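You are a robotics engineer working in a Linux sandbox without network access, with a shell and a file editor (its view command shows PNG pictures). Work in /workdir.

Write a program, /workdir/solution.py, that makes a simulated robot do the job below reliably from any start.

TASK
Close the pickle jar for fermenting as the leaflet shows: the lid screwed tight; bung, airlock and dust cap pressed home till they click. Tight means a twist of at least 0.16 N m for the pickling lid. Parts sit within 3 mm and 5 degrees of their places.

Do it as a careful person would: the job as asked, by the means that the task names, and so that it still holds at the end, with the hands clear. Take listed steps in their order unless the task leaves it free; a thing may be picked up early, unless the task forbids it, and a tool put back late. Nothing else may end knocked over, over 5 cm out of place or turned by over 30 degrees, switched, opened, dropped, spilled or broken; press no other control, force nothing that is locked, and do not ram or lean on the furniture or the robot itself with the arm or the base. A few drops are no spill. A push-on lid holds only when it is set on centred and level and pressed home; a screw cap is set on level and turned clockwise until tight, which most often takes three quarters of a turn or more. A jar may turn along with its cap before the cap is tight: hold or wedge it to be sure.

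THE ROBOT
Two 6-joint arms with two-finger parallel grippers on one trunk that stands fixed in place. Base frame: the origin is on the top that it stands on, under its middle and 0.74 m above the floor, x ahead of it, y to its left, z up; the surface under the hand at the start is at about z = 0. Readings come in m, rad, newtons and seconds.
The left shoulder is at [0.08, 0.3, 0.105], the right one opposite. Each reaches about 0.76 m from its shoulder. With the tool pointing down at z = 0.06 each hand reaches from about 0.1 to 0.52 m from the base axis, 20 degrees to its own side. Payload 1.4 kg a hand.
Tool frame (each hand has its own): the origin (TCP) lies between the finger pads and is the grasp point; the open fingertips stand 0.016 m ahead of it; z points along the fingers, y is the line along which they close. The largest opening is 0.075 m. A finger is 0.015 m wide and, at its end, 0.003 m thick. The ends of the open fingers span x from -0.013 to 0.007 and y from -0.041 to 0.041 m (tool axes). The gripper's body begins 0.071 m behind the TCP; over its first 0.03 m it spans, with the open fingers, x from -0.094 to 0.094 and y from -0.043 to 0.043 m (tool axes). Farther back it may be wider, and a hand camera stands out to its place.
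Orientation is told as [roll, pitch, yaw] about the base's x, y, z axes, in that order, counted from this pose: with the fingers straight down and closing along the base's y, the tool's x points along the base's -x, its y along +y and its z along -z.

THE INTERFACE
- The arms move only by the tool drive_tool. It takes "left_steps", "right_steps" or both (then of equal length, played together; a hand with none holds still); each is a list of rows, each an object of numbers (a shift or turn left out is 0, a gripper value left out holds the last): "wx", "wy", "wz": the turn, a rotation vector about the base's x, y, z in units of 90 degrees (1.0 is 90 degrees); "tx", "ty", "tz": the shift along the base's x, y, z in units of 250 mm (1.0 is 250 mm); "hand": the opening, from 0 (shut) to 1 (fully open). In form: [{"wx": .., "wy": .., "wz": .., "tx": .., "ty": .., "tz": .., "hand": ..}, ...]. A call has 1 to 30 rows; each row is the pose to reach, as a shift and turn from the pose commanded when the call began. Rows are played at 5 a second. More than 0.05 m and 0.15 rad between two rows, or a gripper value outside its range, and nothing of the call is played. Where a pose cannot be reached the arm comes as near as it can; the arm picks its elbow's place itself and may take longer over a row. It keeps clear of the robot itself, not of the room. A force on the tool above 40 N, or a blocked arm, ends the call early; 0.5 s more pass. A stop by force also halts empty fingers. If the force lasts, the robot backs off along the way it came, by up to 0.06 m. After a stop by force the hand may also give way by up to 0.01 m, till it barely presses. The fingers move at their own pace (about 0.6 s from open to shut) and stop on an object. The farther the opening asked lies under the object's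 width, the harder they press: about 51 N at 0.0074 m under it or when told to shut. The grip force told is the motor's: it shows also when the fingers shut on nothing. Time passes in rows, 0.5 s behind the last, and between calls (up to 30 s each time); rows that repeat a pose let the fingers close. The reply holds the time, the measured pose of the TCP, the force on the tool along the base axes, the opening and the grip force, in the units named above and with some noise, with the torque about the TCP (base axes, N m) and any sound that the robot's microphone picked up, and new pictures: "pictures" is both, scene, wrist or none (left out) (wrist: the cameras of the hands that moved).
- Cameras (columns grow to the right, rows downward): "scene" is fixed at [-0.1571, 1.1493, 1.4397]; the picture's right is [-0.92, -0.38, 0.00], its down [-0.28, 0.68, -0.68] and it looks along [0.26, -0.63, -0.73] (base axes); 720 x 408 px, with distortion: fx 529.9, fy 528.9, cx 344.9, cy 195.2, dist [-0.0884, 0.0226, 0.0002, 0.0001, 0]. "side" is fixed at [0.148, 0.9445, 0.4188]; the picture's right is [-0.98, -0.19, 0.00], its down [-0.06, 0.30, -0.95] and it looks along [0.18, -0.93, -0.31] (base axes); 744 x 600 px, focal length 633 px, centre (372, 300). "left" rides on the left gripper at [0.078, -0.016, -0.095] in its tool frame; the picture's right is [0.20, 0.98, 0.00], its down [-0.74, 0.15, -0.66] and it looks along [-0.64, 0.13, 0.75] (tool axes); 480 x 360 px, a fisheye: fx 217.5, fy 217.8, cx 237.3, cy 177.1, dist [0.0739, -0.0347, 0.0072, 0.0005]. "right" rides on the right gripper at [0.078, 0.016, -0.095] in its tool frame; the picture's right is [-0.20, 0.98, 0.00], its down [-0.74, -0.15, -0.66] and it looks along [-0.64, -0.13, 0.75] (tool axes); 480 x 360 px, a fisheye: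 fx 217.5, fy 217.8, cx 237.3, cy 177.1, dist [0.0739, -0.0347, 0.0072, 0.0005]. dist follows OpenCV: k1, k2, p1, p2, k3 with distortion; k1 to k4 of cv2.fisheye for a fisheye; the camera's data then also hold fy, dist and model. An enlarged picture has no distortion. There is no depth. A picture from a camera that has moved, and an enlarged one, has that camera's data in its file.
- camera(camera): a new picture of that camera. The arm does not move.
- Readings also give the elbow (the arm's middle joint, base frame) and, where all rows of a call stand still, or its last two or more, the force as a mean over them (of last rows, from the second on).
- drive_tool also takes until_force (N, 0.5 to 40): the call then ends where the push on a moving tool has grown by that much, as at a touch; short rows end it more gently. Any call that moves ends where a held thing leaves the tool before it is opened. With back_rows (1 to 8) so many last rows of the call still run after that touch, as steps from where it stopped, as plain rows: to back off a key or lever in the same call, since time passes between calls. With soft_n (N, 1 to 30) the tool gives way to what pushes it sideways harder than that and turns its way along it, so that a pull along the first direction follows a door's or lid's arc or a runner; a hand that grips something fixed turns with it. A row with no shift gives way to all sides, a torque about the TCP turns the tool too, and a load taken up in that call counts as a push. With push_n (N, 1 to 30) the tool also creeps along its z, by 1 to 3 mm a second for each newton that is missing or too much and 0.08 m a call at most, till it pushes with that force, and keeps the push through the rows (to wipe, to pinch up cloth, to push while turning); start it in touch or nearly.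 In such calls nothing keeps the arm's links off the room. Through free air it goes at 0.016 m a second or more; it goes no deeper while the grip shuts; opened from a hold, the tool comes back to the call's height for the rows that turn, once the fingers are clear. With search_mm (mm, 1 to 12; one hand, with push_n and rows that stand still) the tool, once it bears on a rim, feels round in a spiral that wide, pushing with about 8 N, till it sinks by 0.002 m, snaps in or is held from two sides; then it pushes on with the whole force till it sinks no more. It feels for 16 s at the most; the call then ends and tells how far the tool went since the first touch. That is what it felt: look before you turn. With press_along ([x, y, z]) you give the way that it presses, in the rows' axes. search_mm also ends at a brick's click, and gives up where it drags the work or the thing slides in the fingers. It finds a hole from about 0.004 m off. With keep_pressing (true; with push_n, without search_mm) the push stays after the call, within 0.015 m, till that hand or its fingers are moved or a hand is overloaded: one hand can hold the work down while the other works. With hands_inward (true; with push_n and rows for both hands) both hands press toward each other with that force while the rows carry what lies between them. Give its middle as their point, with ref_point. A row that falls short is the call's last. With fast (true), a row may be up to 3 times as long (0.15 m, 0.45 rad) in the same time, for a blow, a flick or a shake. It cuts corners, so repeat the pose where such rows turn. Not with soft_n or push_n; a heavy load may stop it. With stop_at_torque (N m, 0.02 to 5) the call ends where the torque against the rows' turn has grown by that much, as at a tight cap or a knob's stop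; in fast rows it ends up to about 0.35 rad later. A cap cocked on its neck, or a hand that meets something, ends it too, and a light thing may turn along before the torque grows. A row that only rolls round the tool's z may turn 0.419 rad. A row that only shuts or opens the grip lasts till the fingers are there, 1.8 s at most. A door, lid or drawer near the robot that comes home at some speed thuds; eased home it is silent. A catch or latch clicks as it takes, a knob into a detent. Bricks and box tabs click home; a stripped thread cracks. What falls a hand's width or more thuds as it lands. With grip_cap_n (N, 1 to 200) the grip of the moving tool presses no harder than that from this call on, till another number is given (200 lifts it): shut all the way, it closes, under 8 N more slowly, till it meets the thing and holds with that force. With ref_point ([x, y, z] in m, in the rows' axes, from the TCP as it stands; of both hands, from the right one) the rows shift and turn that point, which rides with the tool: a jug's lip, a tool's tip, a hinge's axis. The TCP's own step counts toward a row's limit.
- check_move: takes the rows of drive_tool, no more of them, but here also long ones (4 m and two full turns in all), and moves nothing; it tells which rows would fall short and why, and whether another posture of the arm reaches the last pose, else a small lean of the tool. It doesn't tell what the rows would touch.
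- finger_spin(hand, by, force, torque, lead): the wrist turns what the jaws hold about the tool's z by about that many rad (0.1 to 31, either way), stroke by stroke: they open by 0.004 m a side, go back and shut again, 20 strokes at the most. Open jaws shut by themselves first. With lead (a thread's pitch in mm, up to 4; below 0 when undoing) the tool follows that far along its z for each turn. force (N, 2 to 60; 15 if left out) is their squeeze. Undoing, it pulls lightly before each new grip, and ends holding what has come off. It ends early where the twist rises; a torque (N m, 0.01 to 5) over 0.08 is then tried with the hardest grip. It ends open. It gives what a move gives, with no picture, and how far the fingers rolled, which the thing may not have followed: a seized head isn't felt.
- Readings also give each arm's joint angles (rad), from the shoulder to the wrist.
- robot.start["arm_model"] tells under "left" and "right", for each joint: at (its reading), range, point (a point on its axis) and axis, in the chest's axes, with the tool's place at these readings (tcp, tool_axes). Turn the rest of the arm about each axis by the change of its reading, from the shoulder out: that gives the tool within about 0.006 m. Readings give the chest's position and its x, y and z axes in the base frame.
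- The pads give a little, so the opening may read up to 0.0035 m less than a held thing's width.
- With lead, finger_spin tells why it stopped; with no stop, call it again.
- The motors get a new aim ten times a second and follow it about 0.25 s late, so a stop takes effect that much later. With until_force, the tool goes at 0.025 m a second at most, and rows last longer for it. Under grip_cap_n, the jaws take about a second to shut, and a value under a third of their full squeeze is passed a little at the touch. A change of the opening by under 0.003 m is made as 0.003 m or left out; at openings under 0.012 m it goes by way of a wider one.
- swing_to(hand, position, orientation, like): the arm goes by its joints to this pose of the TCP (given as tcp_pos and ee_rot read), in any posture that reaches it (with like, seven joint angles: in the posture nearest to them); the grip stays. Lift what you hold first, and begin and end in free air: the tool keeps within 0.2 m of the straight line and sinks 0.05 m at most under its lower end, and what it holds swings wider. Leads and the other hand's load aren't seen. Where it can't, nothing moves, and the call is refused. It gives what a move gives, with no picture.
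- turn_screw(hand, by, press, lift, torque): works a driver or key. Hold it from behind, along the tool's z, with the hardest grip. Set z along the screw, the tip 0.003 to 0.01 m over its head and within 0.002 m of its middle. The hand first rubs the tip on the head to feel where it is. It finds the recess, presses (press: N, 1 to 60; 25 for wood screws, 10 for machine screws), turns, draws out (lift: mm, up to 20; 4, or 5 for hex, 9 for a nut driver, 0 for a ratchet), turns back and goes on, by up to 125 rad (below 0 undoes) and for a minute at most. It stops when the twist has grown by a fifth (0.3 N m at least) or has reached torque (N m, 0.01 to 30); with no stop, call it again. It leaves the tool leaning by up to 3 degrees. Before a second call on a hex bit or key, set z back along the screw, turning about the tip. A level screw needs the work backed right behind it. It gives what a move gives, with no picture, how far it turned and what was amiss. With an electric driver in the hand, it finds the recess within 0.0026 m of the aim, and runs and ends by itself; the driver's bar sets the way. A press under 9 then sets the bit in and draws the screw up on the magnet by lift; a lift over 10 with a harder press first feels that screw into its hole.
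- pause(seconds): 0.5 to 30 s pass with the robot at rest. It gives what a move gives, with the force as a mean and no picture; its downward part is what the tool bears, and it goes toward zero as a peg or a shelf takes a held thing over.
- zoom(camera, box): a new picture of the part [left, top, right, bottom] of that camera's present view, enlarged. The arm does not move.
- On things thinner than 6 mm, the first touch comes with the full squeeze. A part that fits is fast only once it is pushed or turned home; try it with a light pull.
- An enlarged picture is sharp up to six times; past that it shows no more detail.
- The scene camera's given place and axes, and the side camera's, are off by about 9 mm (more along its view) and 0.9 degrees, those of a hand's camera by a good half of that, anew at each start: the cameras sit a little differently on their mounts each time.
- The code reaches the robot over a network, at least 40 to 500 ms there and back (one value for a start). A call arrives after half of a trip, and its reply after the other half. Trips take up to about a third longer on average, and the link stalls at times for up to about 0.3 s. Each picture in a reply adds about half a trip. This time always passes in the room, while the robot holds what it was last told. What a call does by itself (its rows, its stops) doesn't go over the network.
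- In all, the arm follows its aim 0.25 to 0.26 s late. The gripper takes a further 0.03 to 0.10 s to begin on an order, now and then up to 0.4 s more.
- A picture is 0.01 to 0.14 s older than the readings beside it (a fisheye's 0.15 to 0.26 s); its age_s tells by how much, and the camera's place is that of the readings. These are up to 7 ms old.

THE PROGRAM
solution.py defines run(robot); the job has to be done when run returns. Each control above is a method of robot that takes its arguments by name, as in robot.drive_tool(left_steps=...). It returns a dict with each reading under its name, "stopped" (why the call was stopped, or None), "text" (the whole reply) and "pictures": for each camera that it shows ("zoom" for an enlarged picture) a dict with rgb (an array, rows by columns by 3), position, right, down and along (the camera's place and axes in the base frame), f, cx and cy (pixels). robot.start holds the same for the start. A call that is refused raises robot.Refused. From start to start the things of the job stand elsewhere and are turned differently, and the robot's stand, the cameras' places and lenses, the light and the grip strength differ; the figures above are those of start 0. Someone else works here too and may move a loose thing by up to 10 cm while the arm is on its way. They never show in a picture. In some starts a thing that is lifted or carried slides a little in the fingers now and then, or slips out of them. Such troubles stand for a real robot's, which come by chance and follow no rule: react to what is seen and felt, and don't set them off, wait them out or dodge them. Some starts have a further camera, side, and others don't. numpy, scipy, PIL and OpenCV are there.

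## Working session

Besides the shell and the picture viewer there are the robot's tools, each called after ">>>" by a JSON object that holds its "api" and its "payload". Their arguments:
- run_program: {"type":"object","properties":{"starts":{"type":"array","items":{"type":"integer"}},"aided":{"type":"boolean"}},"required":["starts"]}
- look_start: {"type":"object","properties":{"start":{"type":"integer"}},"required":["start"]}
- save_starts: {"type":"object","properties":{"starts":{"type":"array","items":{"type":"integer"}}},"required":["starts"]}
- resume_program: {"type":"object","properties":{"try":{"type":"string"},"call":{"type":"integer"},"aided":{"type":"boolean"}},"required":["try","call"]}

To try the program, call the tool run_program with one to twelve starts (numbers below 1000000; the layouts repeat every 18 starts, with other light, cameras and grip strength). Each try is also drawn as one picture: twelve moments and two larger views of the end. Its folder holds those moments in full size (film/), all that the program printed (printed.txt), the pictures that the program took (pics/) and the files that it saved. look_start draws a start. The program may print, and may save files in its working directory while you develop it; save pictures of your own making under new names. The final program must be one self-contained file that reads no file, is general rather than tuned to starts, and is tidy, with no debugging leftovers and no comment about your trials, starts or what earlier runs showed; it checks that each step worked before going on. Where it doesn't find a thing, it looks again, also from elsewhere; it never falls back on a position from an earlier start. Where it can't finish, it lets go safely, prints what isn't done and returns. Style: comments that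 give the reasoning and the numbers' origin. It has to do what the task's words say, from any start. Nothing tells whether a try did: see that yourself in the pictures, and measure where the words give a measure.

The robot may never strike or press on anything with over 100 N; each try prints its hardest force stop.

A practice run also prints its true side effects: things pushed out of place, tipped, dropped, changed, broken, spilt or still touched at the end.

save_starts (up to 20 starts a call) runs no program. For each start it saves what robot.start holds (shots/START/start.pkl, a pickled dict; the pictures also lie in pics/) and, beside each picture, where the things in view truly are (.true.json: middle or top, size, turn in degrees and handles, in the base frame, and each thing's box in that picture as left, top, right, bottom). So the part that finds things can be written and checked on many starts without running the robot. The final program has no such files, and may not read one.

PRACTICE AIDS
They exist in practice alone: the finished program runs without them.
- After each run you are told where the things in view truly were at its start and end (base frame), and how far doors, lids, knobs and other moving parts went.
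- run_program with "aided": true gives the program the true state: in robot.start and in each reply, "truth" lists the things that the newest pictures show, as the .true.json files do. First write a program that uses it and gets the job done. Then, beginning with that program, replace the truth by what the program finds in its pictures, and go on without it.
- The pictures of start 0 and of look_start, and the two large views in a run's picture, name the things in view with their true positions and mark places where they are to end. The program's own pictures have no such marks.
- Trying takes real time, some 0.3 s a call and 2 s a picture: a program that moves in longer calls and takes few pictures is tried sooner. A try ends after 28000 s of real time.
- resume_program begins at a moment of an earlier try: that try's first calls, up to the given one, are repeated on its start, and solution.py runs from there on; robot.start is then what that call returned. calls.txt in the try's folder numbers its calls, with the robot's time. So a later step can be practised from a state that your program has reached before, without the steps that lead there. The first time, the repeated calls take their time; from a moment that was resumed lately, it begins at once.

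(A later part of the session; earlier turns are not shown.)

```bash
cd /workdir && cat src/a_kin.py src/b_room.py src/c_see.py
```

```text
import itertools
import re

import cv2
import numpy as np
from scipy import ndimage
from scipy.spatial import ConvexHull
from scipy.spatial.transform import Rotation

MM = 1e-3
DEG = np.pi / 180
UP = np.array([0.0, 0.0, 1.0])
HANDS = ("left", "right")


# --------------------------------------------------------------------------------------
# Geometry and arm kinematics
# --------------------------------------------------------------------------------------

def unit(v):
    return v / np.maximum(np.linalg.norm(v, axis=-1, keepdims=True), 1e-12)


def rot_x(a):
    c, s = np.cos(a), np.sin(a)
    return np.array([[1, 0, 0], [0, c, -s], [0, s, c]])


def rot_y(a):
    c, s = np.cos(a), np.sin(a)
    return np.array([[c, 0, s], [0, 1, 0], [-s, 0, c]])


def rot_z(a):
    c, s = np.cos(a), np.sin(a)
    return np.array([[c, -s, 0], [s, c, 0], [0, 0, 1]])


def rot_of(rotvec):
    return Rotation.from_rotvec(rotvec).as_matrix()


def rotvec_of(matrix):
    return Rotation.from_matrix(matrix).as_rotvec()


def angle_between(a, b):
    return np.arctan2(np.linalg.norm(np.cross(a, b)), np.dot(a, b))


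def rot_between(a, b):
    """The smallest rotation that takes direction a to direction b."""
    axis = np.cross(a, b)
    if np.linalg.norm(axis) < 1e-9:
        axis = np.cross(a, [1.0, 0.3, 0.0])
    return rot_of(unit(axis) * angle_between(a, b))


class Pose:
    """A rigid frame: origin p, axes as the columns of R."""

    def __init__(self, p, R):
        self.p, self.R = np.array(p, float), np.array(R, float)

    def out(self, local):
        return np.asarray(local) @ self.R.T + self.p

    def local(self, outer):
        return (np.asarray(outer) - self.p) @ self.R

    def __matmul__(self, other):
        return Pose(self.out(other.p), self.R @ other.R)

    def inverse(self):
        return Pose(-self.p @ self.R, self.R.T)

    def shifted(self, by):
        return Pose(self.p + by, self.R)

    def turned(self, R, about):
        return Pose(about + R @ (self.p - about), R @ self.R)

    @property
    def axis(self):
        return self.R[:, 2]

    @property
    def tilt(self):
        return angle_between(self.axis, UP)


TOOL_DOWN = np.diag([-1.0, 1.0, -1.0])


def tool_axes(heading, lean):
    """Fingers leaning out from straight down towards `heading`, closing along a level line."""
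    return rot_z(heading) @ rot_y(-lean) @ TOOL_DOWN


def heading_of(axes):
    return np.arctan2(-axes[0, 1], axes[1, 1])


def lean_of(axes):
    return np.arctan2(-axes[2, 0], -axes[2, 2])


class Kinematics:
    """Closed-form model of one arm. The link lengths are those of robot.start["arm_model"]."""

    SHOULDER_OUT, UPPER, FORE, WRIST = 0.02, 0.264, np.array([0.245, 0.0, 0.06]), 0.074
    TCP = np.array([0.044, 0.0, 0.1663])    # from where the last two axes cross, in tool axes

    def __init__(self, model, chest):
        self.base = np.array([*model["point"][0][:2], chest[2]])
        self.sense = np.sign(model["axis"][0][2])       # the two arms are mirror images
        self.limits = np.delete(np.array(model["range"]), 2, axis=0)    # joint 3 is a dummy

    def links(self, q):
        """Shoulder, elbow, the wrist's frame and the tool's frame."""
        R = rot_z(self.sense * q[0])
        shoulder = self.base + self.SHOULDER_OUT * R[:, 0]
        R = R @ rot_y(q[1])
        elbow = shoulder + self.UPPER * R[:, 2]
        R = R @ rot_y(q[2] - np.pi / 2)
        wrist = Pose(elbow + R @ self.FORE, R @ rot_y(q[3] - np.pi / 2))
        R = wrist.R @ rot_x(self.sense * (np.pi / 2 - q[4])) @ rot_z(-self.sense * q[5]) @ TOOL_DOWN
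        return shoulder, elbow, wrist, Pose(wrist.p - self.WRIST * wrist.axis + R @ self.TCP, R)

    def tool(self, q):
        return self.links(q)[3]

    def jacobian(self, q):
        """How the tool shifts and turns with each joint."""
        here, moved = self.tool(q), [self.tool(q + 1e-5 * e) for e in np.eye(6)]
        return np.column_stack([np.r_[pose.p - here.p, rotvec_of(pose.R @ here.R.T)] for pose in moved]) / 1e-5

    def joints(self, pose):
        """Joint angles for a tool pose, whatever their limits; out of reach, the elbow is straight."""
        centre = pose.out(-self.TCP) - self.base
        bearing = np.arctan2(centre[1], centre[0])
        R = rot_z(-bearing) @ pose.R
        pitch = np.arctan2(R[0, 2], R[2, 2]) % (2 * np.pi)
        side = np.arcsin(np.clip(R[1, 2], -1, 1))
        rest = (rot_y(pitch - np.pi) @ rot_x(side)).T @ R @ TOOL_DOWN
        out = np.hypot(*centre[:2]) - self.SHOULDER_OUT - self.WRIST * np.sin(pitch)
        high = centre[2] - self.WRIST * np.cos(pitch)
        fore = np.linalg.norm(self.FORE)
        cos_bend = (out ** 2 + high ** 2 - self.UPPER ** 2 - fore ** 2) / (2 * self.UPPER * fore)
        cos_bend = np.clip(cos_bend, -1, 1)
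        bend = np.arccos(cos_bend)
        shoulder = np.arctan2(out, high) - np.arctan2(fore * np.sin(bend), self.UPPER + fore * cos_bend)
        elbow = bend + np.arctan2(self.FORE[2], self.FORE[0])
        return np.array([self.sense * bearing, shoulder, elbow, pitch - shoulder - elbow,
                         np.pi / 2 - self.sense * side, -self.sense * np.arctan2(rest[1, 0], rest[0, 0])])

    def spare(self, q):
        """Distance to the nearest joint limit; a straight elbow (0.24 rad) counts as one."""
        return min((q - self.limits[:, 0]).min(), (self.limits[:, 1] - q).min(), (q[2] - 0.5) / 2)
# --------------------------------------------------------------------------------------
# Clearance: the robot as spheres, the things on the table as cylinders and wedges
# --------------------------------------------------------------------------------------

def sphere_chain(a, b, radius, count):
    return np.c_[np.linspace(a, b, count), np.full(count, radius)]


# Measured on enlarged pictures of the hand: x, y, z and radius in mm, in tool axes.
# A finger is a triangular plate; its y counts outward from its pad.
FINGER_SPHERES = MM * np.array([
    [4, 2, 12, 4], [-2, 2, 12, 4], [3, 3, 3, 5], [-10, 2, 4, 5], [2, 4, -8, 6], [-20, 3, -6, 6],
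    [0, 6, -21, 8], [-16, 6, -22, 9], [-34, 4, -20, 8], [-3, 9, -38, 12], [-25, 9, -40, 12],
    [-50, 7, -36, 11], [-72, 7, -44, 11], [-95, 7, -49, 11], [-5, 11, -54, 13], [-32, 11, -54, 13]])
PALM_SPHERES = MM * np.array(
    [[x, y, -78, 20] for x in (-10, -42, -74) for y in (-27, 0, 27)]
    + [[-44, 0, z, 35] for z in (-110, -140, -175)])
CAMERA_SPHERES = MM * np.array([[90, 18, -109, 23], [58, 13, -112, 11], [36, 10, -114, 11], [12, 7, -116, 11]])
# The camera mast stands between the shoulders and leans backwards.
MAST_SPHERES = np.vstack([sphere_chain([0, 0, 0.0], [0, 0, 0.07], 0.052, 3),
                          sphere_chain([-0.01, 0, 0.11], [-0.16, 0, 0.5], 0.035, 10)])


def hand_spheres(side, opening):
    fingers = FINGER_SPHERES + [0, opening / 2, 0, 0]
    camera = CAMERA_SPHERES * [1, 1 if side == "right" else -1, 1, 1]
    return np.vstack([fingers, fingers * [1, -1, 1, 1], PALM_SPHERES, camera])


def sphere_gaps(a, b):
    """For each sphere of a, its gap to the nearest of b."""
    return (np.linalg.norm(a[:, None, :3] - b[None, :, :3], axis=2) - b[:, 3]).min(axis=1) - a[:, 3]


def beyond(a, b):
    """The signed distance from a square corner, given those from its two faces."""
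    return np.hypot(np.maximum(a, 0), np.maximum(b, 0)) + np.minimum(np.maximum(a, b), 0)


class Post:
    """An upright thing on the table: all within `radius` of a rectangle with these half sides."""

    def __init__(self, xy, radius, height, half=(0.0, 0.0)):
        self.xy, self.radius, self.height, self.half = np.array(xy[:2], float), radius, height, half

    def distance(self, points):
        out = beyond(*(np.abs(points[:, :2] - self.xy) - self.half).T) - self.radius
        return beyond(out, points[:, 2] - self.height)


class Leaflet:
    """The leaflet: a 420 mm wide board that leans back on a stand, 193 mm deep and 265 mm high."""

    HALF_WIDTH, DEPTH, HEIGHT, SETBACK = 0.21, 0.193, 0.265, 0.15

    def __init__(self, foot_xy, heading):
        self.frame = Pose([*foot_xy, 0.0], rot_z(heading))     # middle of the front edge, x backwards

    def distance(self, points):
        x, y, z = self.frame.local(points).T
        front = (z * self.SETBACK - x * self.HEIGHT) / np.hypot(self.SETBACK, self.HEIGHT)
        across = np.max([front, x - self.DEPTH, z - self.HEIGHT], axis=0)
        return beyond(across, np.abs(y) - self.HALF_WIDTH)
# --------------------------------------------------------------------------------------
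# Pictures
# --------------------------------------------------------------------------------------

CLIPPED = 250       # from here on, a colour channel may be overexposed


class View:
    """One picture with its lens. Points are given in the camera's axes (right, down, along)."""

    def __init__(self, picture, table=None):
        self.rgb = picture["rgb"].astype(np.float32)
        self.size = np.array(self.rgb.shape[1::-1])
        axes = np.column_stack([picture["right"], picture["down"], picture["along"]])
        self.told = Pose(picture["position"], rot_of(rotvec_of(axes)))
        self.focal = np.array([picture["f"], picture.get("fy", picture["f"])])
        self.centre = np.array([picture["cx"], picture["cy"]]) - 0.5    # told from the pixel's corner
        self.model, self.dist = picture.get("model"), picture.get("dist")
        self.smooth = cv2.GaussianBlur(self.rgb, (0, 0), 0.7)
        self.table = table_colour(self.smooth) if table is None else table

    def _radius(self, angle):
        """Distance from the centre, in focal lengths, of a ray `angle` off the axis."""
        if self.model == "fisheye":
            return angle * np.polyval([*self.dist[3::-1], 1], angle ** 2)
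        r = np.tan(np.minimum(angle, 1.5))
        if self.model is None:
            return r
        return r * np.polyval([self.dist[1], self.dist[0], 1], np.minimum(r, 1.3) ** 2)

    def project(self, points):
        off = np.maximum(np.linalg.norm(points[..., :2], axis=-1, keepdims=True), 1e-9)
        return points[..., :2] / off * self._radius(np.arctan2(off, points[..., 2:])) * self.focal + self.centre

    def rays(self, pixels):
        flat = (np.asarray(pixels, float) - self.centre) / self.focal
        angles = np.linspace(0, 1.45, 3000)
        angle = np.interp(np.linalg.norm(flat, axis=-1, keepdims=True), self._radius(angles), angles)
        return np.concatenate([unit(flat) * np.sin(angle), np.cos(angle)], axis=-1)

    def shows(self, pixels, margin=0):
        inside = np.all((pixels >= margin) & (pixels <= self.size - 1 - margin), axis=-1)
        if self.model == "fisheye":     # its corners are black
            inside &= np.linalg.norm(pixels - self.centre, axis=-1) < 0.495 * self.size[0] - margin
        return inside


def sample(image, pixels):
    pixels = pixels.astype(np.float32)
    return cv2.remap(image, pixels[..., 0], pixels[..., 1], cv2.INTER_LINEAR, borderMode=cv2.BORDER_REPLICATE)


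def tint(rgb):
    """Log of red and of blue over green: light and shade cancel, and a colour cast only shifts it."""
    log = np.log(rgb + 6.0)     # the 6 keeps the grain in dark pixels small
    return log[..., ::2] - log[..., 1:2]


def table_colour(rgb):
    """The commonest pink below the hand. All colours are judged against it, which takes out the camera's cast."""
    colours = rgb[:len(rgb) // 2:6, ::6].reshape(-1, 3)
    pinkish = np.linalg.norm(tint(colours) - [0.21, -0.06], axis=1) < 0.19      # a cast shifts it by up to 0.12
    colours = colours[pinkish & (colours.mean(axis=1) > 80) & (colours.max(axis=1) < CLIPPED)]
    tints = tint(colours)
    alike = np.linalg.norm(tints[:, None] - tints, axis=2) < 0.04
    return np.percentile(colours[alike[np.argmax(alike.sum(axis=1))]], 60, axis=0)


# --------------------------------------------------------------------------------------
# Models: the edges that a thing shows to a camera
# --------------------------------------------------------------------------------------

RIM, CREASE, LINE = 0, 1, 2     # against the background; within the outline; a bright thin line


class Edges:
    """Sample points on a model's edges, with their direction and the side that is outward."""

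    def __init__(self, points, along, outward, kind, label):
        self.points, self.along, self.outward = points, along, outward
        self.kind = np.broadcast_to(kind, len(points))
        self.label = np.broadcast_to(label, len(points))

    def _fields(self):
        return self.points, self.along, self.outward, self.kind, self.label

    def __getitem__(self, which):
        return Edges(*(field[which] for field in self._fields()))

    def placed(self, pose):
        return Edges(pose.out(self.points), self.along @ pose.R.T, self.outward @ pose.R.T, self.kind, self.label)

    @staticmethod
    def line(a, b, outward, kind, label, spacing):
        count = int(np.linalg.norm(b - a) / spacing + 0.8)
        points = a + (b - a) * ((np.arange(count) + 0.5) / max(count, 1))[:, None]
        return Edges(points, np.tile(unit(b - a), (count, 1)), np.tile(outward, (count, 1)), kind, label)

    @staticmethod
    def joined(many):
        return Edges(*map(np.concatenate, zip(*(edges._fields() for edges in many))))


class Lathe:
    """A round part. Its profile (radius, height in mm) runs outward below, up outside, inward on top."""

    def __init__(self, name, profile):
        self.name = name
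        self.profile = MM * np.array(profile, float)
        self.radius, self.height = self.profile.max(axis=0)
        self.middle = UP * self.height / 2

    def outline(self, pose, count=8):
        """Points all over the part: every corner of its profile at `count` bearings."""
        turn = np.linspace(0, 2 * np.pi, count + 1)
        ring = np.c_[np.cos(turn), np.sin(turn), 0 * turn]
        return pose.out(self.profile[:, None, :1] * ring + self.profile[:, None, 1:] * UP)

    def span(self, pose):
        """The heights of its lowest and its highest point."""
        heights = self.outline(pose, 24)[..., 2]
        return heights.min(), heights.max()

    def spheres(self, pose):
        points = self.outline(pose)[[1, len(self.profile) // 2, -3]].reshape(-1, 3)
        return np.c_[points, np.full(len(points), 4 * MM)]

    def hits(self, points, directions):
        """Signed distances along rays to the surface, nan where a face is missed."""
        (r0, z0), (dr, dz) = self.profile.T, (np.roll(self.profile, -1, axis=0) - self.profile).T
        flat = np.abs(dz) < 1e-7
        slope = dr / np.where(flat, 1, dz)
        pz, vz = points[:, 2:], directions[:, 2:]
        pp, pv, vv = ((u[:, :2] * v[:, :2]).sum(axis=1, keepdims=True)
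                      for u, v in ((points, points), (points, directions), (directions, directions)))
        cone = r0 + (pz - z0) * slope
        a, b, c = vv - (vz * slope) ** 2, pv - cone * vz * slope, pp - cone ** 2
        with np.errstate(all="ignore"):
            root = np.sqrt(b * b - a * c)
            on_cone = np.stack([(-b - root) / a, (-b + root) / a])
            share = (pz + on_cone * vz - z0) / dz
            on_cone[~((share >= 0) & (share <= 1)) | flat] = np.nan
            on_flat = (z0 - pz) / vz
            share = (np.sqrt(pp + 2 * pv * on_flat + vv * on_flat ** 2) - r0) / dr
            on_flat[~((share >= 0) & (share <= 1) & flat)] = np.nan
        return np.hstack([*on_cone, on_flat])

    def hides(self, points, eye):
        return (self.hits(points, unit(eye - points)) > 0).any(axis=1)

    def edges(self, eye):
        spacing = max(self.radius, self.height / 2) / 14
        run = np.roll(self.profile, -1, axis=0) - self.profile
        normals = unit(run[:, ::-1] * [1, -1])
        bearing, reach = np.arctan2(eye[1], eye[0]), np.hypot(*eye[:2])

        def around(turn, rz):
            return np.c_[rz[..., 0] * np.cos(turn), rz[..., 0] * np.sin(turn), rz[..., 1] + 0 * turn]

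        found = []
        for i, corner in enumerate(self.profile):
            if corner[0] > 0:       # the circle that this corner of the profile makes
                turn = np.linspace(0, 2 * np.pi, max(12, int(2 * np.pi * corner[0] / spacing)), endpoint=False)
                points = around(turn, corner)
                before, after = (((eye - points) * around(turn, normals[k])).sum(axis=1) > 0 for k in (i - 1, i))
                circle = Edges(points, around(turn + np.pi / 2, np.array([1.0, 0])),
                               around(turn, unit(normals[i - 1] + normals[i])), CREASE, self.name)
                sharp = normals[i - 1] @ normals[i] < 0.8
                found.append(circle[(before != after) | (before & after & sharp)])
            n_r, n_z = normals[i]
            cosine = (n_r * corner[0] - n_z * (eye[2] - corner[1])) / (n_r * reach + 1e-12)
            count = int(np.linalg.norm(run[i]) / spacing + 0.3)
            if abs(cosine) < 1 and count and n_r > 0:       # the two lines where the face turns away
                rz = corner + run[i] * ((np.arange(count) + 0.5) / count)[:, None]
                for sign in (-1, 1):
                    turn = np.full(count, bearing + sign * np.arccos(cosine))
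                    found.append(Edges(around(turn, rz), around(turn, unit(run[i])), around(turn, normals[i]),
                                       CREASE, self.name))
        edges = Edges.joined(found)
        lifted = edges.points + 0.03 * MM * edges.outward       # so that a face doesn't hide its own edge
        hits = self.hits(lifted, unit(eye - lifted))
        edges.kind = np.where((hits < 0).any(axis=1), CREASE, RIM)
        return edges[~(hits > 0).any(axis=1)]


class Solid:
    """A convex thing with flat faces, given by its corners in mm."""

    def __init__(self, name, corners, spacing=2 * MM):
        self.name, self.spacing = name, spacing
        self.corners = MM * np.array(corners, float)
        self.middle = self.corners.mean(axis=0)
        hull = ConvexHull(self.corners)
        self.normals, self.levels = hull.equations[:, :3], hull.equations[:, 3]
        self.seams = [(face, other, *np.delete(hull.simplices[face], k))
                      for face, others in enumerate(hull.neighbors) for k, other in enumerate(others) if face < other]

    def hides(self, points, eye):
        outside = points @ self.normals.T + self.levels
        leaving = unit(eye - points) @ self.normals.T
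        cross = -outside / np.where(leaving == 0, 1e-12, leaving)
        enters = np.where(leaving < 0, cross, 0).max(axis=1)
        return np.maximum(enters, 0) < np.where(leaving >= 0, cross, np.inf).min(axis=1)

    def edges(self, eye):
        facing = self.normals @ eye + self.levels > 0
        return Edges.joined([Edges.line(self.corners[a], self.corners[b], unit(self.normals[f] + self.normals[g]),
                                        RIM, self.name, self.spacing)
                             for f, g, a, b in self.seams if facing[f] != facing[g]])


class Group:
    """Several models, each with its pose, that move as one and hide one another."""

    def __init__(self, members, middle):
        self.members, self.middle = members, np.array(middle, float)

    def hides(self, points, eye):
        return np.any([model.hides(pose.local(points), pose.local(eye)) for model, pose in self.members], axis=0)

    def edges(self, eye):
        found = []
        for i, (model, pose) in enumerate(self.members):
            edges = model.edges(pose.local(eye)).placed(pose)
            for other, place in self.members[:i] + self.members[i + 1:]:
                edges = edges[~other.hides(place.local(edges.points + 0.05 * MM * edges.outward), place.local(eye))]
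            found.append(edges)
        return Edges.joined(found)
```

```bash
cd /workdir && cat src/d_fit.py src/f_spot.py
```

```text
# Profiles measured on enlarged pictures of the parts, in the leaflet's order.
PARTS = {name: Lathe(name, profile) for name, profile in {
    "disc": [(0, 2), (36, 2), (36, 5), (7, 5), (7, 37.8), (5.6, 40), (0, 40)],
    "weight": [(7.7, 0), (21, 0), (21, 28), (9.2, 28), (7.7, 26.4)],
    "lid": [(43.5, 0), (46.7, 0), (46.7, 16), (45, 18), (23.7, 18), (23.7, 41), (22.5, 42), (14.4, 42),
            (13.4, 41), (13.4, 14), (43.5, 14)],
    "ring": [(25.7, 0), (29, 0), (29, 12), (25.7, 12)],
    "bung": [(5.1, 0), (10.9, 0), (12.8, 5), (12.8, 14), (16.5, 14), (16.5, 25), (15.5, 26), (6.5, 26), (5.1, 24.5)],
    "airlock": [(0, 0), (3.3, 0), (4.2, 3), (4.2, 21.5), (17.5, 21.5), (17.5, 76), (15.1, 76), (15.1, 25), (0, 25)],
    "bell": [(9.2, 0), (11.9, 0), (11.9, 32.8), (0, 32.8), (0, 30), (9.2, 30)],
    "cap": [(18.5, 0), (21.7, 0), (21.7, 12), (20.7, 13), (0, 13), (0, 10), (18.5, 10)],
}.items()}


ORIGIN = Pose(np.zeros(3), np.eye(3))


def box(*spans):
    return list(itertools.product(*spans))


def rounded_square(half, radius, z):
    return [(half - radius) * np.sqrt(2) * rot_z((corner + 45) * DEG)[:, 0] + radius * rot_z((corner + turn) * DEG)[:, 0]
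            + z * UP for corner in range(0, 360, 90) for turn in range(0, 91, 15)]


class Jar:
    """The square glass jar in its tray, with the brine, the label and the thread."""

    RIM_HEIGHT, NECK = 163 * MM, 41.25 * MM
    name, middle = "jar", UP * 0.13

    def __init__(self):
        turn = np.linspace(-80, 510, 130) * DEG
        out = np.c_[np.cos(turn), np.sin(turn), 0 * turn]
        rise = MM * (151.2 + 5 * turn / (2 * np.pi))
        self.thread = Edges(self.NECK * out + np.outer(rise, UP), np.cross(UP, out), out, LINE, "glass")
        self.rim = Edges(self.NECK * out + 162.8 * MM * UP, np.cross(UP, out), out, CREASE, "glass")[:79]
        self.glass = Solid("glass", rounded_square(45.9, 18.2, 40) + rounded_square(45.9, 18.2, 126.4)
                           + rounded_square(40, 40, 146.8), 3 * MM)
        self.brine = Solid("pickles", rounded_square(42.75, 15.75, 40) + rounded_square(42.75, 15.75, 119.2), 3 * MM)
        self.label = Solid("label", box((-46.3, -46.29), (-25.1, 25.1), (65.7, 100.3)), 4 * MM)
        self.tray = Solid("wood", box((-58.8, 58.8), (-58.8, 58.8), (0, 39.6)), 8 * MM)

    def hides(self, points, eye):
        return self.tray.hides(points, eye) | self.glass.hides(points, eye)

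    def edges(self, eye):
        tray, brine, glass = (solid.edges(eye) for solid in (self.tray, self.brine, self.glass))
        glass.kind = np.full(len(glass.points), CREASE)     # it has no colour of its own
        found = [self.thread, self.rim[self.rim.outward @ eye < 0], tray[~self.glass.hides(tray.points, eye)],
                 brine[brine.points[:, 2] > 0.05], glass[(glass.points[:, 2] > 0.05) & (glass.points[:, 2] < 0.145)]]
        return Edges.joined(found + [self.label.edges(eye)] * int(eye[0] < -0.06))


class Fingers(Group):
    """The two fingers in tool axes, each as two solids between three measured cross-sections (mm)."""

    TIP = [(7, 0, 15), (7, 2, 15), (6, 0, 16), (6, 2, 16), (-6.7, 0, 16), (-6.7, 2, 16)]
    KINK = [(8.3, 0.7, -13.1), (8.3, 6.3, -13.1), (-30.4, 0.7, -13.1), (-30.4, 2.7, -13.1)]
    ROOT = [(11.6, 3.7, -60), (11.6, 24.1, -60), (-71.7, 3.7, -60), (-71.7, 7.4, -60)]
    SOLIDS = [(sign, Solid("finger", np.multiply(corners, [1, sign, 1]), 1.5 * MM))
              for corners, sign in itertools.product((TIP + KINK, KINK + ROOT), (1, -1))]

    def __init__(self, opening):
        super().__init__([(solid, ORIGIN.shifted([0, sign * opening / 2, 0])) for sign, solid in self.SOLIDS], [0, 0, 0])

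    def hides(self, points, eye):
        # With a margin, so that a finger's own edge is never taken for one just beside it.
        return np.any([Group.hides(self, points + MM * np.array(by), eye)
                       for by in ([0.6, 0.9, 0.6], [0.6, -0.9, 0.6])], axis=0)

    def edges(self, eye):
        edges = super().edges(eye)
        return edges[(edges.points[:, 2] > -34 * MM) & (np.abs(edges.points[:, 2] - MM * self.KINK[0][2]) > 1e-6)]


# Colours as tints less the table's: a line from the lit to the shaded face, the distance from that
# line at which the likeness has fallen to a half, and the range of brightness (the table's is 1).
COLOURS = {
    "disc": ((-0.20, 0.00), (-0.12, -0.02), 0.05, (0.85, 9)),
    "weight": ((0.16, -0.12), (0.24, -0.40), 0.08, (0.1, 0.85)),
    "lid": ((-0.80, 0.50), (-0.24, 0.28), 0.15, (0.1, 9)),
    "ring": ((0.02, -1.10), (0.02, -0.70), 0.16, (0.25, 9)),
    "bung": ((0.55, -0.10), (0.85, -0.17), 0.2, (0.1, 9)),
    "airlock": ((-0.32, 0.10), (-0.15, 0.05), 0.05, (0.55, 1.35)),
    "bell": ((0.33, -0.42), (0.46, -0.80), 0.14, (0.3, 9)),
    "cap": ((-0.80, -0.35), (-0.36, -0.28), 0.15, (0.15, 9)),
    "wood": ((0.02, -0.30), (0.10, -0.50), 0.08, (0.3, 9)),
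    "pickles": ((-0.19, -0.24), (-0.30, -0.45), 0.13, (0.15, 0.75)),
    "paper": ((-0.18, -0.01), (-0.15, -0.03), 0.06, (0.6, 9)),
    "label": ((-0.16, -0.08), (-0.08, -0.16), 0.06, (0.7, 9)),
    "finger": ((-0.22, 0.04), (-0.05, 0.02), 0.25, (-9, 0.5)),
    "table": ((-0.01, 0.00), (0.02, 0.00), 0.07, (0.4, 9)),
}


def likeness(rgb, name, table):
    """From 0 to 1: how much each pixel looks like `name`, given the table's colour in this camera."""
    start, end, spread, (dark, bright) = COLOURS[name]
    run, lit_tint = np.subtract(end, start), tint(table) + start
    mix = np.exp(np.insert(lit_tint, 1, 0))
    restored = np.minimum(mix * (rgb / mix).max(axis=-1, keepdims=True), 1.12 * rgb)       # what clipping may have cut
    off = tint(np.where(rgb < CLIPPED, rgb, restored)) - lit_tint
    off = off - np.clip(off @ run / (run @ run), 0, 1)[..., None] * run
    level = rgb.mean(axis=-1) / table.mean()
    lit = np.clip(np.minimum(level - dark, bright - level) / 0.15 + 0.5, 0, 1)
    return (lit / (1 + ((off ** 2).sum(axis=-1) / spread ** 2) ** 2)).astype(np.float32)


# --------------------------------------------------------------------------------------
# Fitting a model to a picture
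# --------------------------------------------------------------------------------------

def drawn(view, model, pose, screens=()):
    """The model's edges that show in the picture, with their pixels and outward normals there.

    `screens` are (model, pose) of other things that may stand in front; all poses are in camera axes.
    """
    eye = np.zeros(3)
    edges = model.edges(pose.local(eye)).placed(pose)
    for thing, place in screens:
        edges = edges[~thing.hides(place.local(edges.points), place.local(eye))]
    edges = edges[view.shows(view.project(edges.points), 4) & (edges.points[:, 2] > 0.02)]
    pixels = view.project(edges.points)
    normals = unit(view.project(edges.points + 0.1 * MM * edges.along) - pixels)[:, ::-1] * [1, -1]
    outward = view.project(edges.points + 0.1 * MM * edges.outward) - pixels
    normals[(normals * outward).sum(axis=1) < 0] *= -1
    return edges, pixels, normals


def edge_offsets(view, edges, pixels, normals, reach):
    """How far out along its normal each edge lies in the picture (pixels), and how clear it is (0 to 1)."""
    pad = 8
    steps = np.arange(-2 * np.ceil(reach) - pad, 2 * np.ceil(reach) + pad + 1) / 2      # half pixels
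    line = pixels[:, None] + normals[:, None] * steps[:, None]
    across = normals[:, None, ::-1] * [1, -1]
    colour = sum(sample(view.smooth, line + shift * across) for shift in (-2, -1, 0, 1, 2)) / 5

    def shifted(values, by):
        return values[:, pad + by:values.shape[1] - pad + by]

    contrast = np.linalg.norm(shifted(colour, 2) - shifted(colour, -2), axis=2)
    worth = np.ones_like(contrast)
    thin = edges.kind == LINE
    if thin.any():      # bright in blue over 2 mm, and darker for 1 mm on both sides
        per_mm = np.linalg.norm(view.project(edges.points[thin] + [MM, 0, 0]) - pixels[thin], axis=1)
        sideways = (np.maximum(per_mm, 1.5)[:, None] * normals[thin])[:, None]
        blue = [sample(view.smooth[..., 2], line[thin, pad:-pad] + k * sideways) for k in np.arange(-1.75, 2, 0.5)]
        before, band, after = np.mean(blue[:2], axis=0), np.mean(blue[2:6], axis=0), np.mean(blue[6:], axis=0)
        contrast[thin] = ndimage.gaussian_filter1d(np.maximum(2 * band - before - after, 0), 1.5, axis=1)
        worth[thin] = np.clip((band - np.maximum(before, after)) / 4, 0, 1)
    for name in set(edges.label[edges.kind == RIM]):
        # An outline has the part's colour on its inner side only.
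        rim = (edges.kind == RIM) & (edges.label == name)
        like = likeness(colour[rim], name, view.table)
        inner = np.maximum(shifted(like, -4), shifted(like, -8))
        worth[rim] = 0.15 + 0.85 * np.clip(inner - shifted(like, 5), 0, 1)
    offsets = steps[pad:-pad]
    score = contrast / (contrast + 15) * worth * np.exp(-0.5 * (offsets / reach) ** 2)
    peak = (contrast[:, 1:-1] >= contrast[:, :-2]) & (contrast[:, 1:-1] > contrast[:, 2:])
    best = 1 + np.argmax(score[:, 1:-1] * peak, axis=1)
    rows = np.arange(len(pixels))
    left, top, right = (contrast[rows, best + k] for k in (-1, 0, 1))
    fine = 0.25 * np.clip((right - left) / np.maximum(2 * top - left - right, 1e-6), -1, 1)
    return offsets[best] + fine, np.clip((top - 3) / 10, 0, 1) * peak[rows, best - 1]   # grain makes up to 3


class Fit:
    """A model's pose in camera axes, the share of its edges that the picture bears out, and the doubt in its tilt."""

    def __init__(self, pose, support=0.0, count=0, expected=1, wobble=1.0):
        self.pose, self.support, self.count, self.wobble = pose, support, count, wobble
        # Fits are ranked by what they have beyond chance, so that nothing is gained by hiding faint edges.
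        self.merit = (support - 0.2) * count / expected


def fit_edges(view, model, guess, screens=(), reach=12, shift=10 * MM, tilt=4 * DEG, spin=1e-4, start=None):
    """Gauss-Newton on the edge offsets. `shift`, `tilt` and `spin` tell how far off the guess may be."""
    pose = start or guess
    prior = np.diag(1 / np.array([shift, shift, shift, tilt, tilt, spin]) ** 2)
    for width in [*np.geomspace(max(reach, 2.5), 2.5, 7), 2.0, 2.0]:
        edges, pixels, normals = drawn(view, model, pose, screens)
        if len(pixels) < 8:
            return Fit(guess)
        offsets, clear = edge_offsets(view, edges, pixels, normals, width)
        if width > 5:       # in a wide search an inner edge is easily taken for its neighbour
            clear = clear * np.where(edges.kind == CREASE, 0.05, 1)
        middle = pose.out(model.middle)
        slope = np.stack([((view.project(edges.points + 1e-5 * e) - pixels) * normals).sum(axis=1) / 1e-5
                          for e in np.eye(3)], axis=1)
        jacobian = np.c_[slope, np.cross(edges.points - middle, slope) @ pose.R]
        strayed = np.r_[middle - guess.out(model.middle), rotvec_of(guess.R.T @ pose.R)]
        step, noise = np.zeros(6), max(0.4, width / 6)
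        for tolerance in (width, width / 2, width / 3, width / 4, width / 4):
            weight = clear / (1 + ((offsets - jacobian @ step) / max(tolerance, 0.8)) ** 2) ** 2
            # Neighbouring samples err alike, so all together count as 30 at the most.
            weight = weight / noise ** 2 * min(1, 30 / max(weight.sum(), 1))
            information = jacobian.T @ (weight[:, None] * jacobian)
            step = np.linalg.solve(information + prior, jacobian.T @ (weight * offsets) - prior @ strayed)
        pose = pose.turned(rot_of(pose.R @ step[3:]), middle).shifted(step[:3])
    agrees = (np.abs(offsets - jacobian @ step) < 1.0) * clear
    wobble = np.sqrt(np.diag(np.linalg.inv(information + prior))[3:5].sum())
    return Fit(pose, agrees.mean(), len(pixels), len(model.edges(guess.local(np.zeros(3))).points), wobble)


def has_colour(view, part, pose, screens):
    """Tells a part from chance edges: its colour fills 0.4 or more of the band inside its outline, not 0.1."""
    edges, pixels, normals = drawn(view, part, pose, screens)
    band = (pixels - 3 * normals)[edges.kind == RIM, None]
    return len(band) > 0 and likeness(sample(view.smooth, band), part.name, view.table).mean() > 0.18


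def slide(view, model, guess, screens=(), within=15 * MM, depths=(0.9, 0.95, 1.0, 1.05, 1.1)):
    """Slides the outline across the picture and in depth, to where it best parts its colour from the rest."""
    middle = guess.out(model.middle)
    centre = view.project(middle)
    per_metre = np.linalg.norm(view.project(middle + [MM, 0, 0]) - centre) / MM
    stride = max(1.0, within * per_metre / 24)
    grid = np.arange(-24, 25) * stride
    shifts = np.stack(np.meshgrid(grid, grid), axis=-1).reshape(-1, 1, 2)
    shifts = shifts[np.linalg.norm(shifts[:, 0], axis=1) <= within * per_metre]
    maps, best = {}, (-np.inf, guess)
    for depth in depths:
        pose = guess.shifted(middle * (depth - 1))
        edges, pixels, normals = drawn(view, model, pose, screens)
        score, count = np.zeros(len(shifts)), 10
        for name in set(edges.label[edges.kind == RIM]):
            if name not in maps:
                maps[name] = cv2.GaussianBlur(np.dstack([likeness(view.smooth, name, view.table), view.rgb]), (0, 0), 0.7 * stride)
            rim = (edges.kind == RIM) & (edges.label == name)
            at, gap = pixels[rim] + shifts, 1.5 * stride * normals[rim]
            change = sample(maps[name], at - gap) - sample(maps[name], at + gap)
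            contrast = np.linalg.norm(change[..., 1:], axis=2)      # counts too, as a glossy face loses its colour
            score += (change[..., 0] + 1.5 * contrast / (contrast + 30)).sum(axis=1)
            count += rim.sum()
        if score.max() / count > best[0]:
            there = view.rays(centre + shifts[np.argmax(score), 0]) * np.linalg.norm(middle) * depth
            best = (score.max() / count, guess.shifted(there - middle))
    return best[1]


def find(view, model, guess, screens=(), within=15 * MM, tilt=5 * DEG, spin=1e-4):
    """Fits from many starts, as an edge may catch on its neighbour. The poorer the best so far, the longer it tries."""
    random = np.random.default_rng(0)
    depths = min(within / np.linalg.norm(guess.out(model.middle)), 0.16) * np.linspace(-1, 1, 7)
    best, in_vain = fit_edges(view, model, guess, screens, 10, within, tilt, spin), 0
    for attempt in range(30):
        start = best.pose if attempt % 2 else guess
        turn = random.normal(size=3) * [tilt, tilt, spin] * 0.5 * (attempt > 0)
        start = start.turned(rot_of(start.R @ turn), start.out(model.middle))
        if attempt % 2:
            start = start.shifted(random.normal(size=3) * 2 * MM)
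        else:
            start = slide(view, model, start, screens, within, 1 + depths)
        fit = fit_edges(view, model, guess, screens, random.choice([6, 10, 14]), within, tilt, spin, start)
        in_vain = 0 if fit.merit > best.merit + 0.02 else in_vain + 1
        best = max(best, fit, key=lambda fit: fit.merit)
        if in_vain >= np.interp(best.support, [0.55, 0.7, 0.85], [16, 5, 2]):
            break
    return best


def find_tumbled(view, part, guess, screens, within, up):
    """Also tries the part leaning, lying and upside down. `up` is the vertical in camera axes."""
    def evidence(fit):      # the outline may be the same either way up, so every further edge counts
        return fit.count * (2 * fit.support - 0.9)

    kept = find(view, part, guess, screens, within)
    level = rot_between(UP, up)
    axes = [level @ rot_z(heading * DEG) @ rot_y(tilt * DEG) @ UP
            for tilt, step in ((0, 360), (30, 60), (90, 20), (130, 45), (180, 360)) for heading in range(0, 360, step)]
    fits = []
    for pose, axis in [(kept.pose, -kept.pose.axis), *((guess, axis) for axis in axes)]:
        start = pose.turned(rot_between(pose.axis, axis), pose.out(part.middle))
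        start = slide(view, part, start, screens, max(within, 20 * MM))
        fits.append(fit_edges(view, part, start, screens, 14, within, 15 * DEG))
    fits = [find(view, part, fit.pose, screens, 8 * MM, 10 * DEG) for fit in sorted(fits, key=evidence)[-3:]]
    best = max(fits, key=evidence)
    return best if evidence(best) > 1.06 * evidence(kept) + 5 else kept
# --------------------------------------------------------------------------------------
# Spotting things in a wide picture
# --------------------------------------------------------------------------------------

# Round stand-ins for the square things, good enough to tell their blobs by.
SHAPES = {**PARTS,
          "jar": Lathe("pickles", [(0, 40), (50, 40), (50, 125), (0, 125)]),
          "block": Lathe("wood", [(0, 0), (47, 0), (47, 28), (0, 28)])}


def hull_of(pixels):
    hull = cv2.convexHull(pixels.reshape(-1, 2).astype(np.float32))
    moments = cv2.moments(hull)
    return hull, moments["m00"], np.array([moments["m10"], moments["m01"]]) / max(moments["m00"], 1e-9)


def blobs(view, colour):
    """The patches of a colour, each as its hull, that hull's area and its centre."""
    like, contours = likeness(view.smooth, colour, view.table), []
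    for least in (0.5, 0.05) if colour == "ring" else [0.5]:       # the ring's thin wall blends with the table
        mask = cv2.morphologyEx((like > least).astype(np.uint8), cv2.MORPH_CLOSE, np.ones((3, 3)))
        if colour != "ring":        # the blurred edges of other things make thin lines of almost any colour
            mask = cv2.morphologyEx(mask, cv2.MORPH_OPEN, np.ones((3, 3)))
        contours += cv2.findContours(mask, cv2.RETR_EXTERNAL, cv2.CHAIN_APPROX_NONE)[0]
    hulls = [hull_of(contour + 0.5 * np.array([[1, 0], [-1, 0], [0, 1], [0, -1]])) for contour in contours]
    return [hull for hull in hulls if hull[1] > 40]


def spot(view, camera, name):
    """Blobs that have a thing's colour, and its outline if it stood on the table: (score, pose), best first."""
    shape, found = SHAPES[name], []

    def looks_like(colour, pixels):
        return likeness(sample(view.smooth, pixels.reshape(-1, 1, 2)), colour, view.table).mean()

    for blob, area, centre in blobs(view, shape.name):
        pixel = centre
        for _ in range(2):
            ray = camera.R @ view.rays(pixel)
            foot = camera.p + ray * (camera.p[2] - shape.middle[2]) / max(-ray[2], 0.05) - shape.middle
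            outline, expected, middle = hull_of(view.project(camera.local(shape.outline(ORIGIN.shifted(foot), 16))))
            pixel = pixel + centre - middle
        if np.linalg.norm(foot - camera.p) > 0.75:
            continue
        common = cv2.intersectConvexConvex(blob, outline + np.float32(centre - middle))[0]
        if name == "jar":       # only the pickle jar has a tray's wall in front of it
            wall = [foot + 0.06 * rot_z(turn) @ unit(-ray * [1, 1, 0]) + 0.025 * UP for turn in np.linspace(-1, 1, 9)]
            setting = looks_like("wood", view.project(camera.local(wall)))
        else:                   # the leaflet's drawings have the right colours too, but paper around them
            setting = looks_like("table", blob + 5 * unit(blob - centre))
        score = common / (area + expected - common) * min(1, 0.3 + 1.4 * setting)
        found.append((score * (1 if view.shows(blob, 1).all() else 0.75), ORIGIN.shifted(foot)))
    return sorted(found, key=lambda blob: -blob[0])


def spot_leaflet(looks):
    """Lays pictures, each with its camera's pose, flat on the table, and finds where the paper begins."""
    x, y = np.meshgrid(np.arange(0.2, 0.95, 0.005), np.arange(-1, 1, 0.005), indexing="ij")
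    cells, total, weights = np.dstack([x, y, 0 * x]), 0, 1.0
    for view, camera in looks:
        points = camera.local(cells)
        pixels = view.project(points)
        paper, table, finger = (likeness(sample(view.smooth, pixels), name, view.table)
                                for name in ("paper", "table", "finger"))
        weight = view.shows(pixels) * (finger < 0.3) / (points ** 2).sum(axis=2) ** 2       # near views count most
        total, weights = total + weight * (paper - table), weights + weight
    patch = 0.005 * np.dstack([*np.mgrid[-55:56, -55:56], np.zeros((111, 111))])
    best = (0.3, None)
    for heading in np.arange(-40, 41, 2) * DEG:
        back, along, _ = np.moveaxis(patch @ rot_z(heading), 2, 0)
        strip = (np.abs(back) < 0.025) & (np.abs(along) < Leaflet.HALF_WIDTH + 0.05)
        template = strip * np.where((back > 0) & (np.abs(along) < Leaflet.HALF_WIDTH), 1.5, -1.0)
        match = cv2.filter2D(total / weights, -1, template / np.abs(template).sum())
        if match.max() > best[0]:
            best = (match.max(), Leaflet(cells.reshape(-1, 3)[match.argmax(), :2], heading))
    note('leaflet', best[0], best[1] and best[1].frame.p)  #D
    return best[1]
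```

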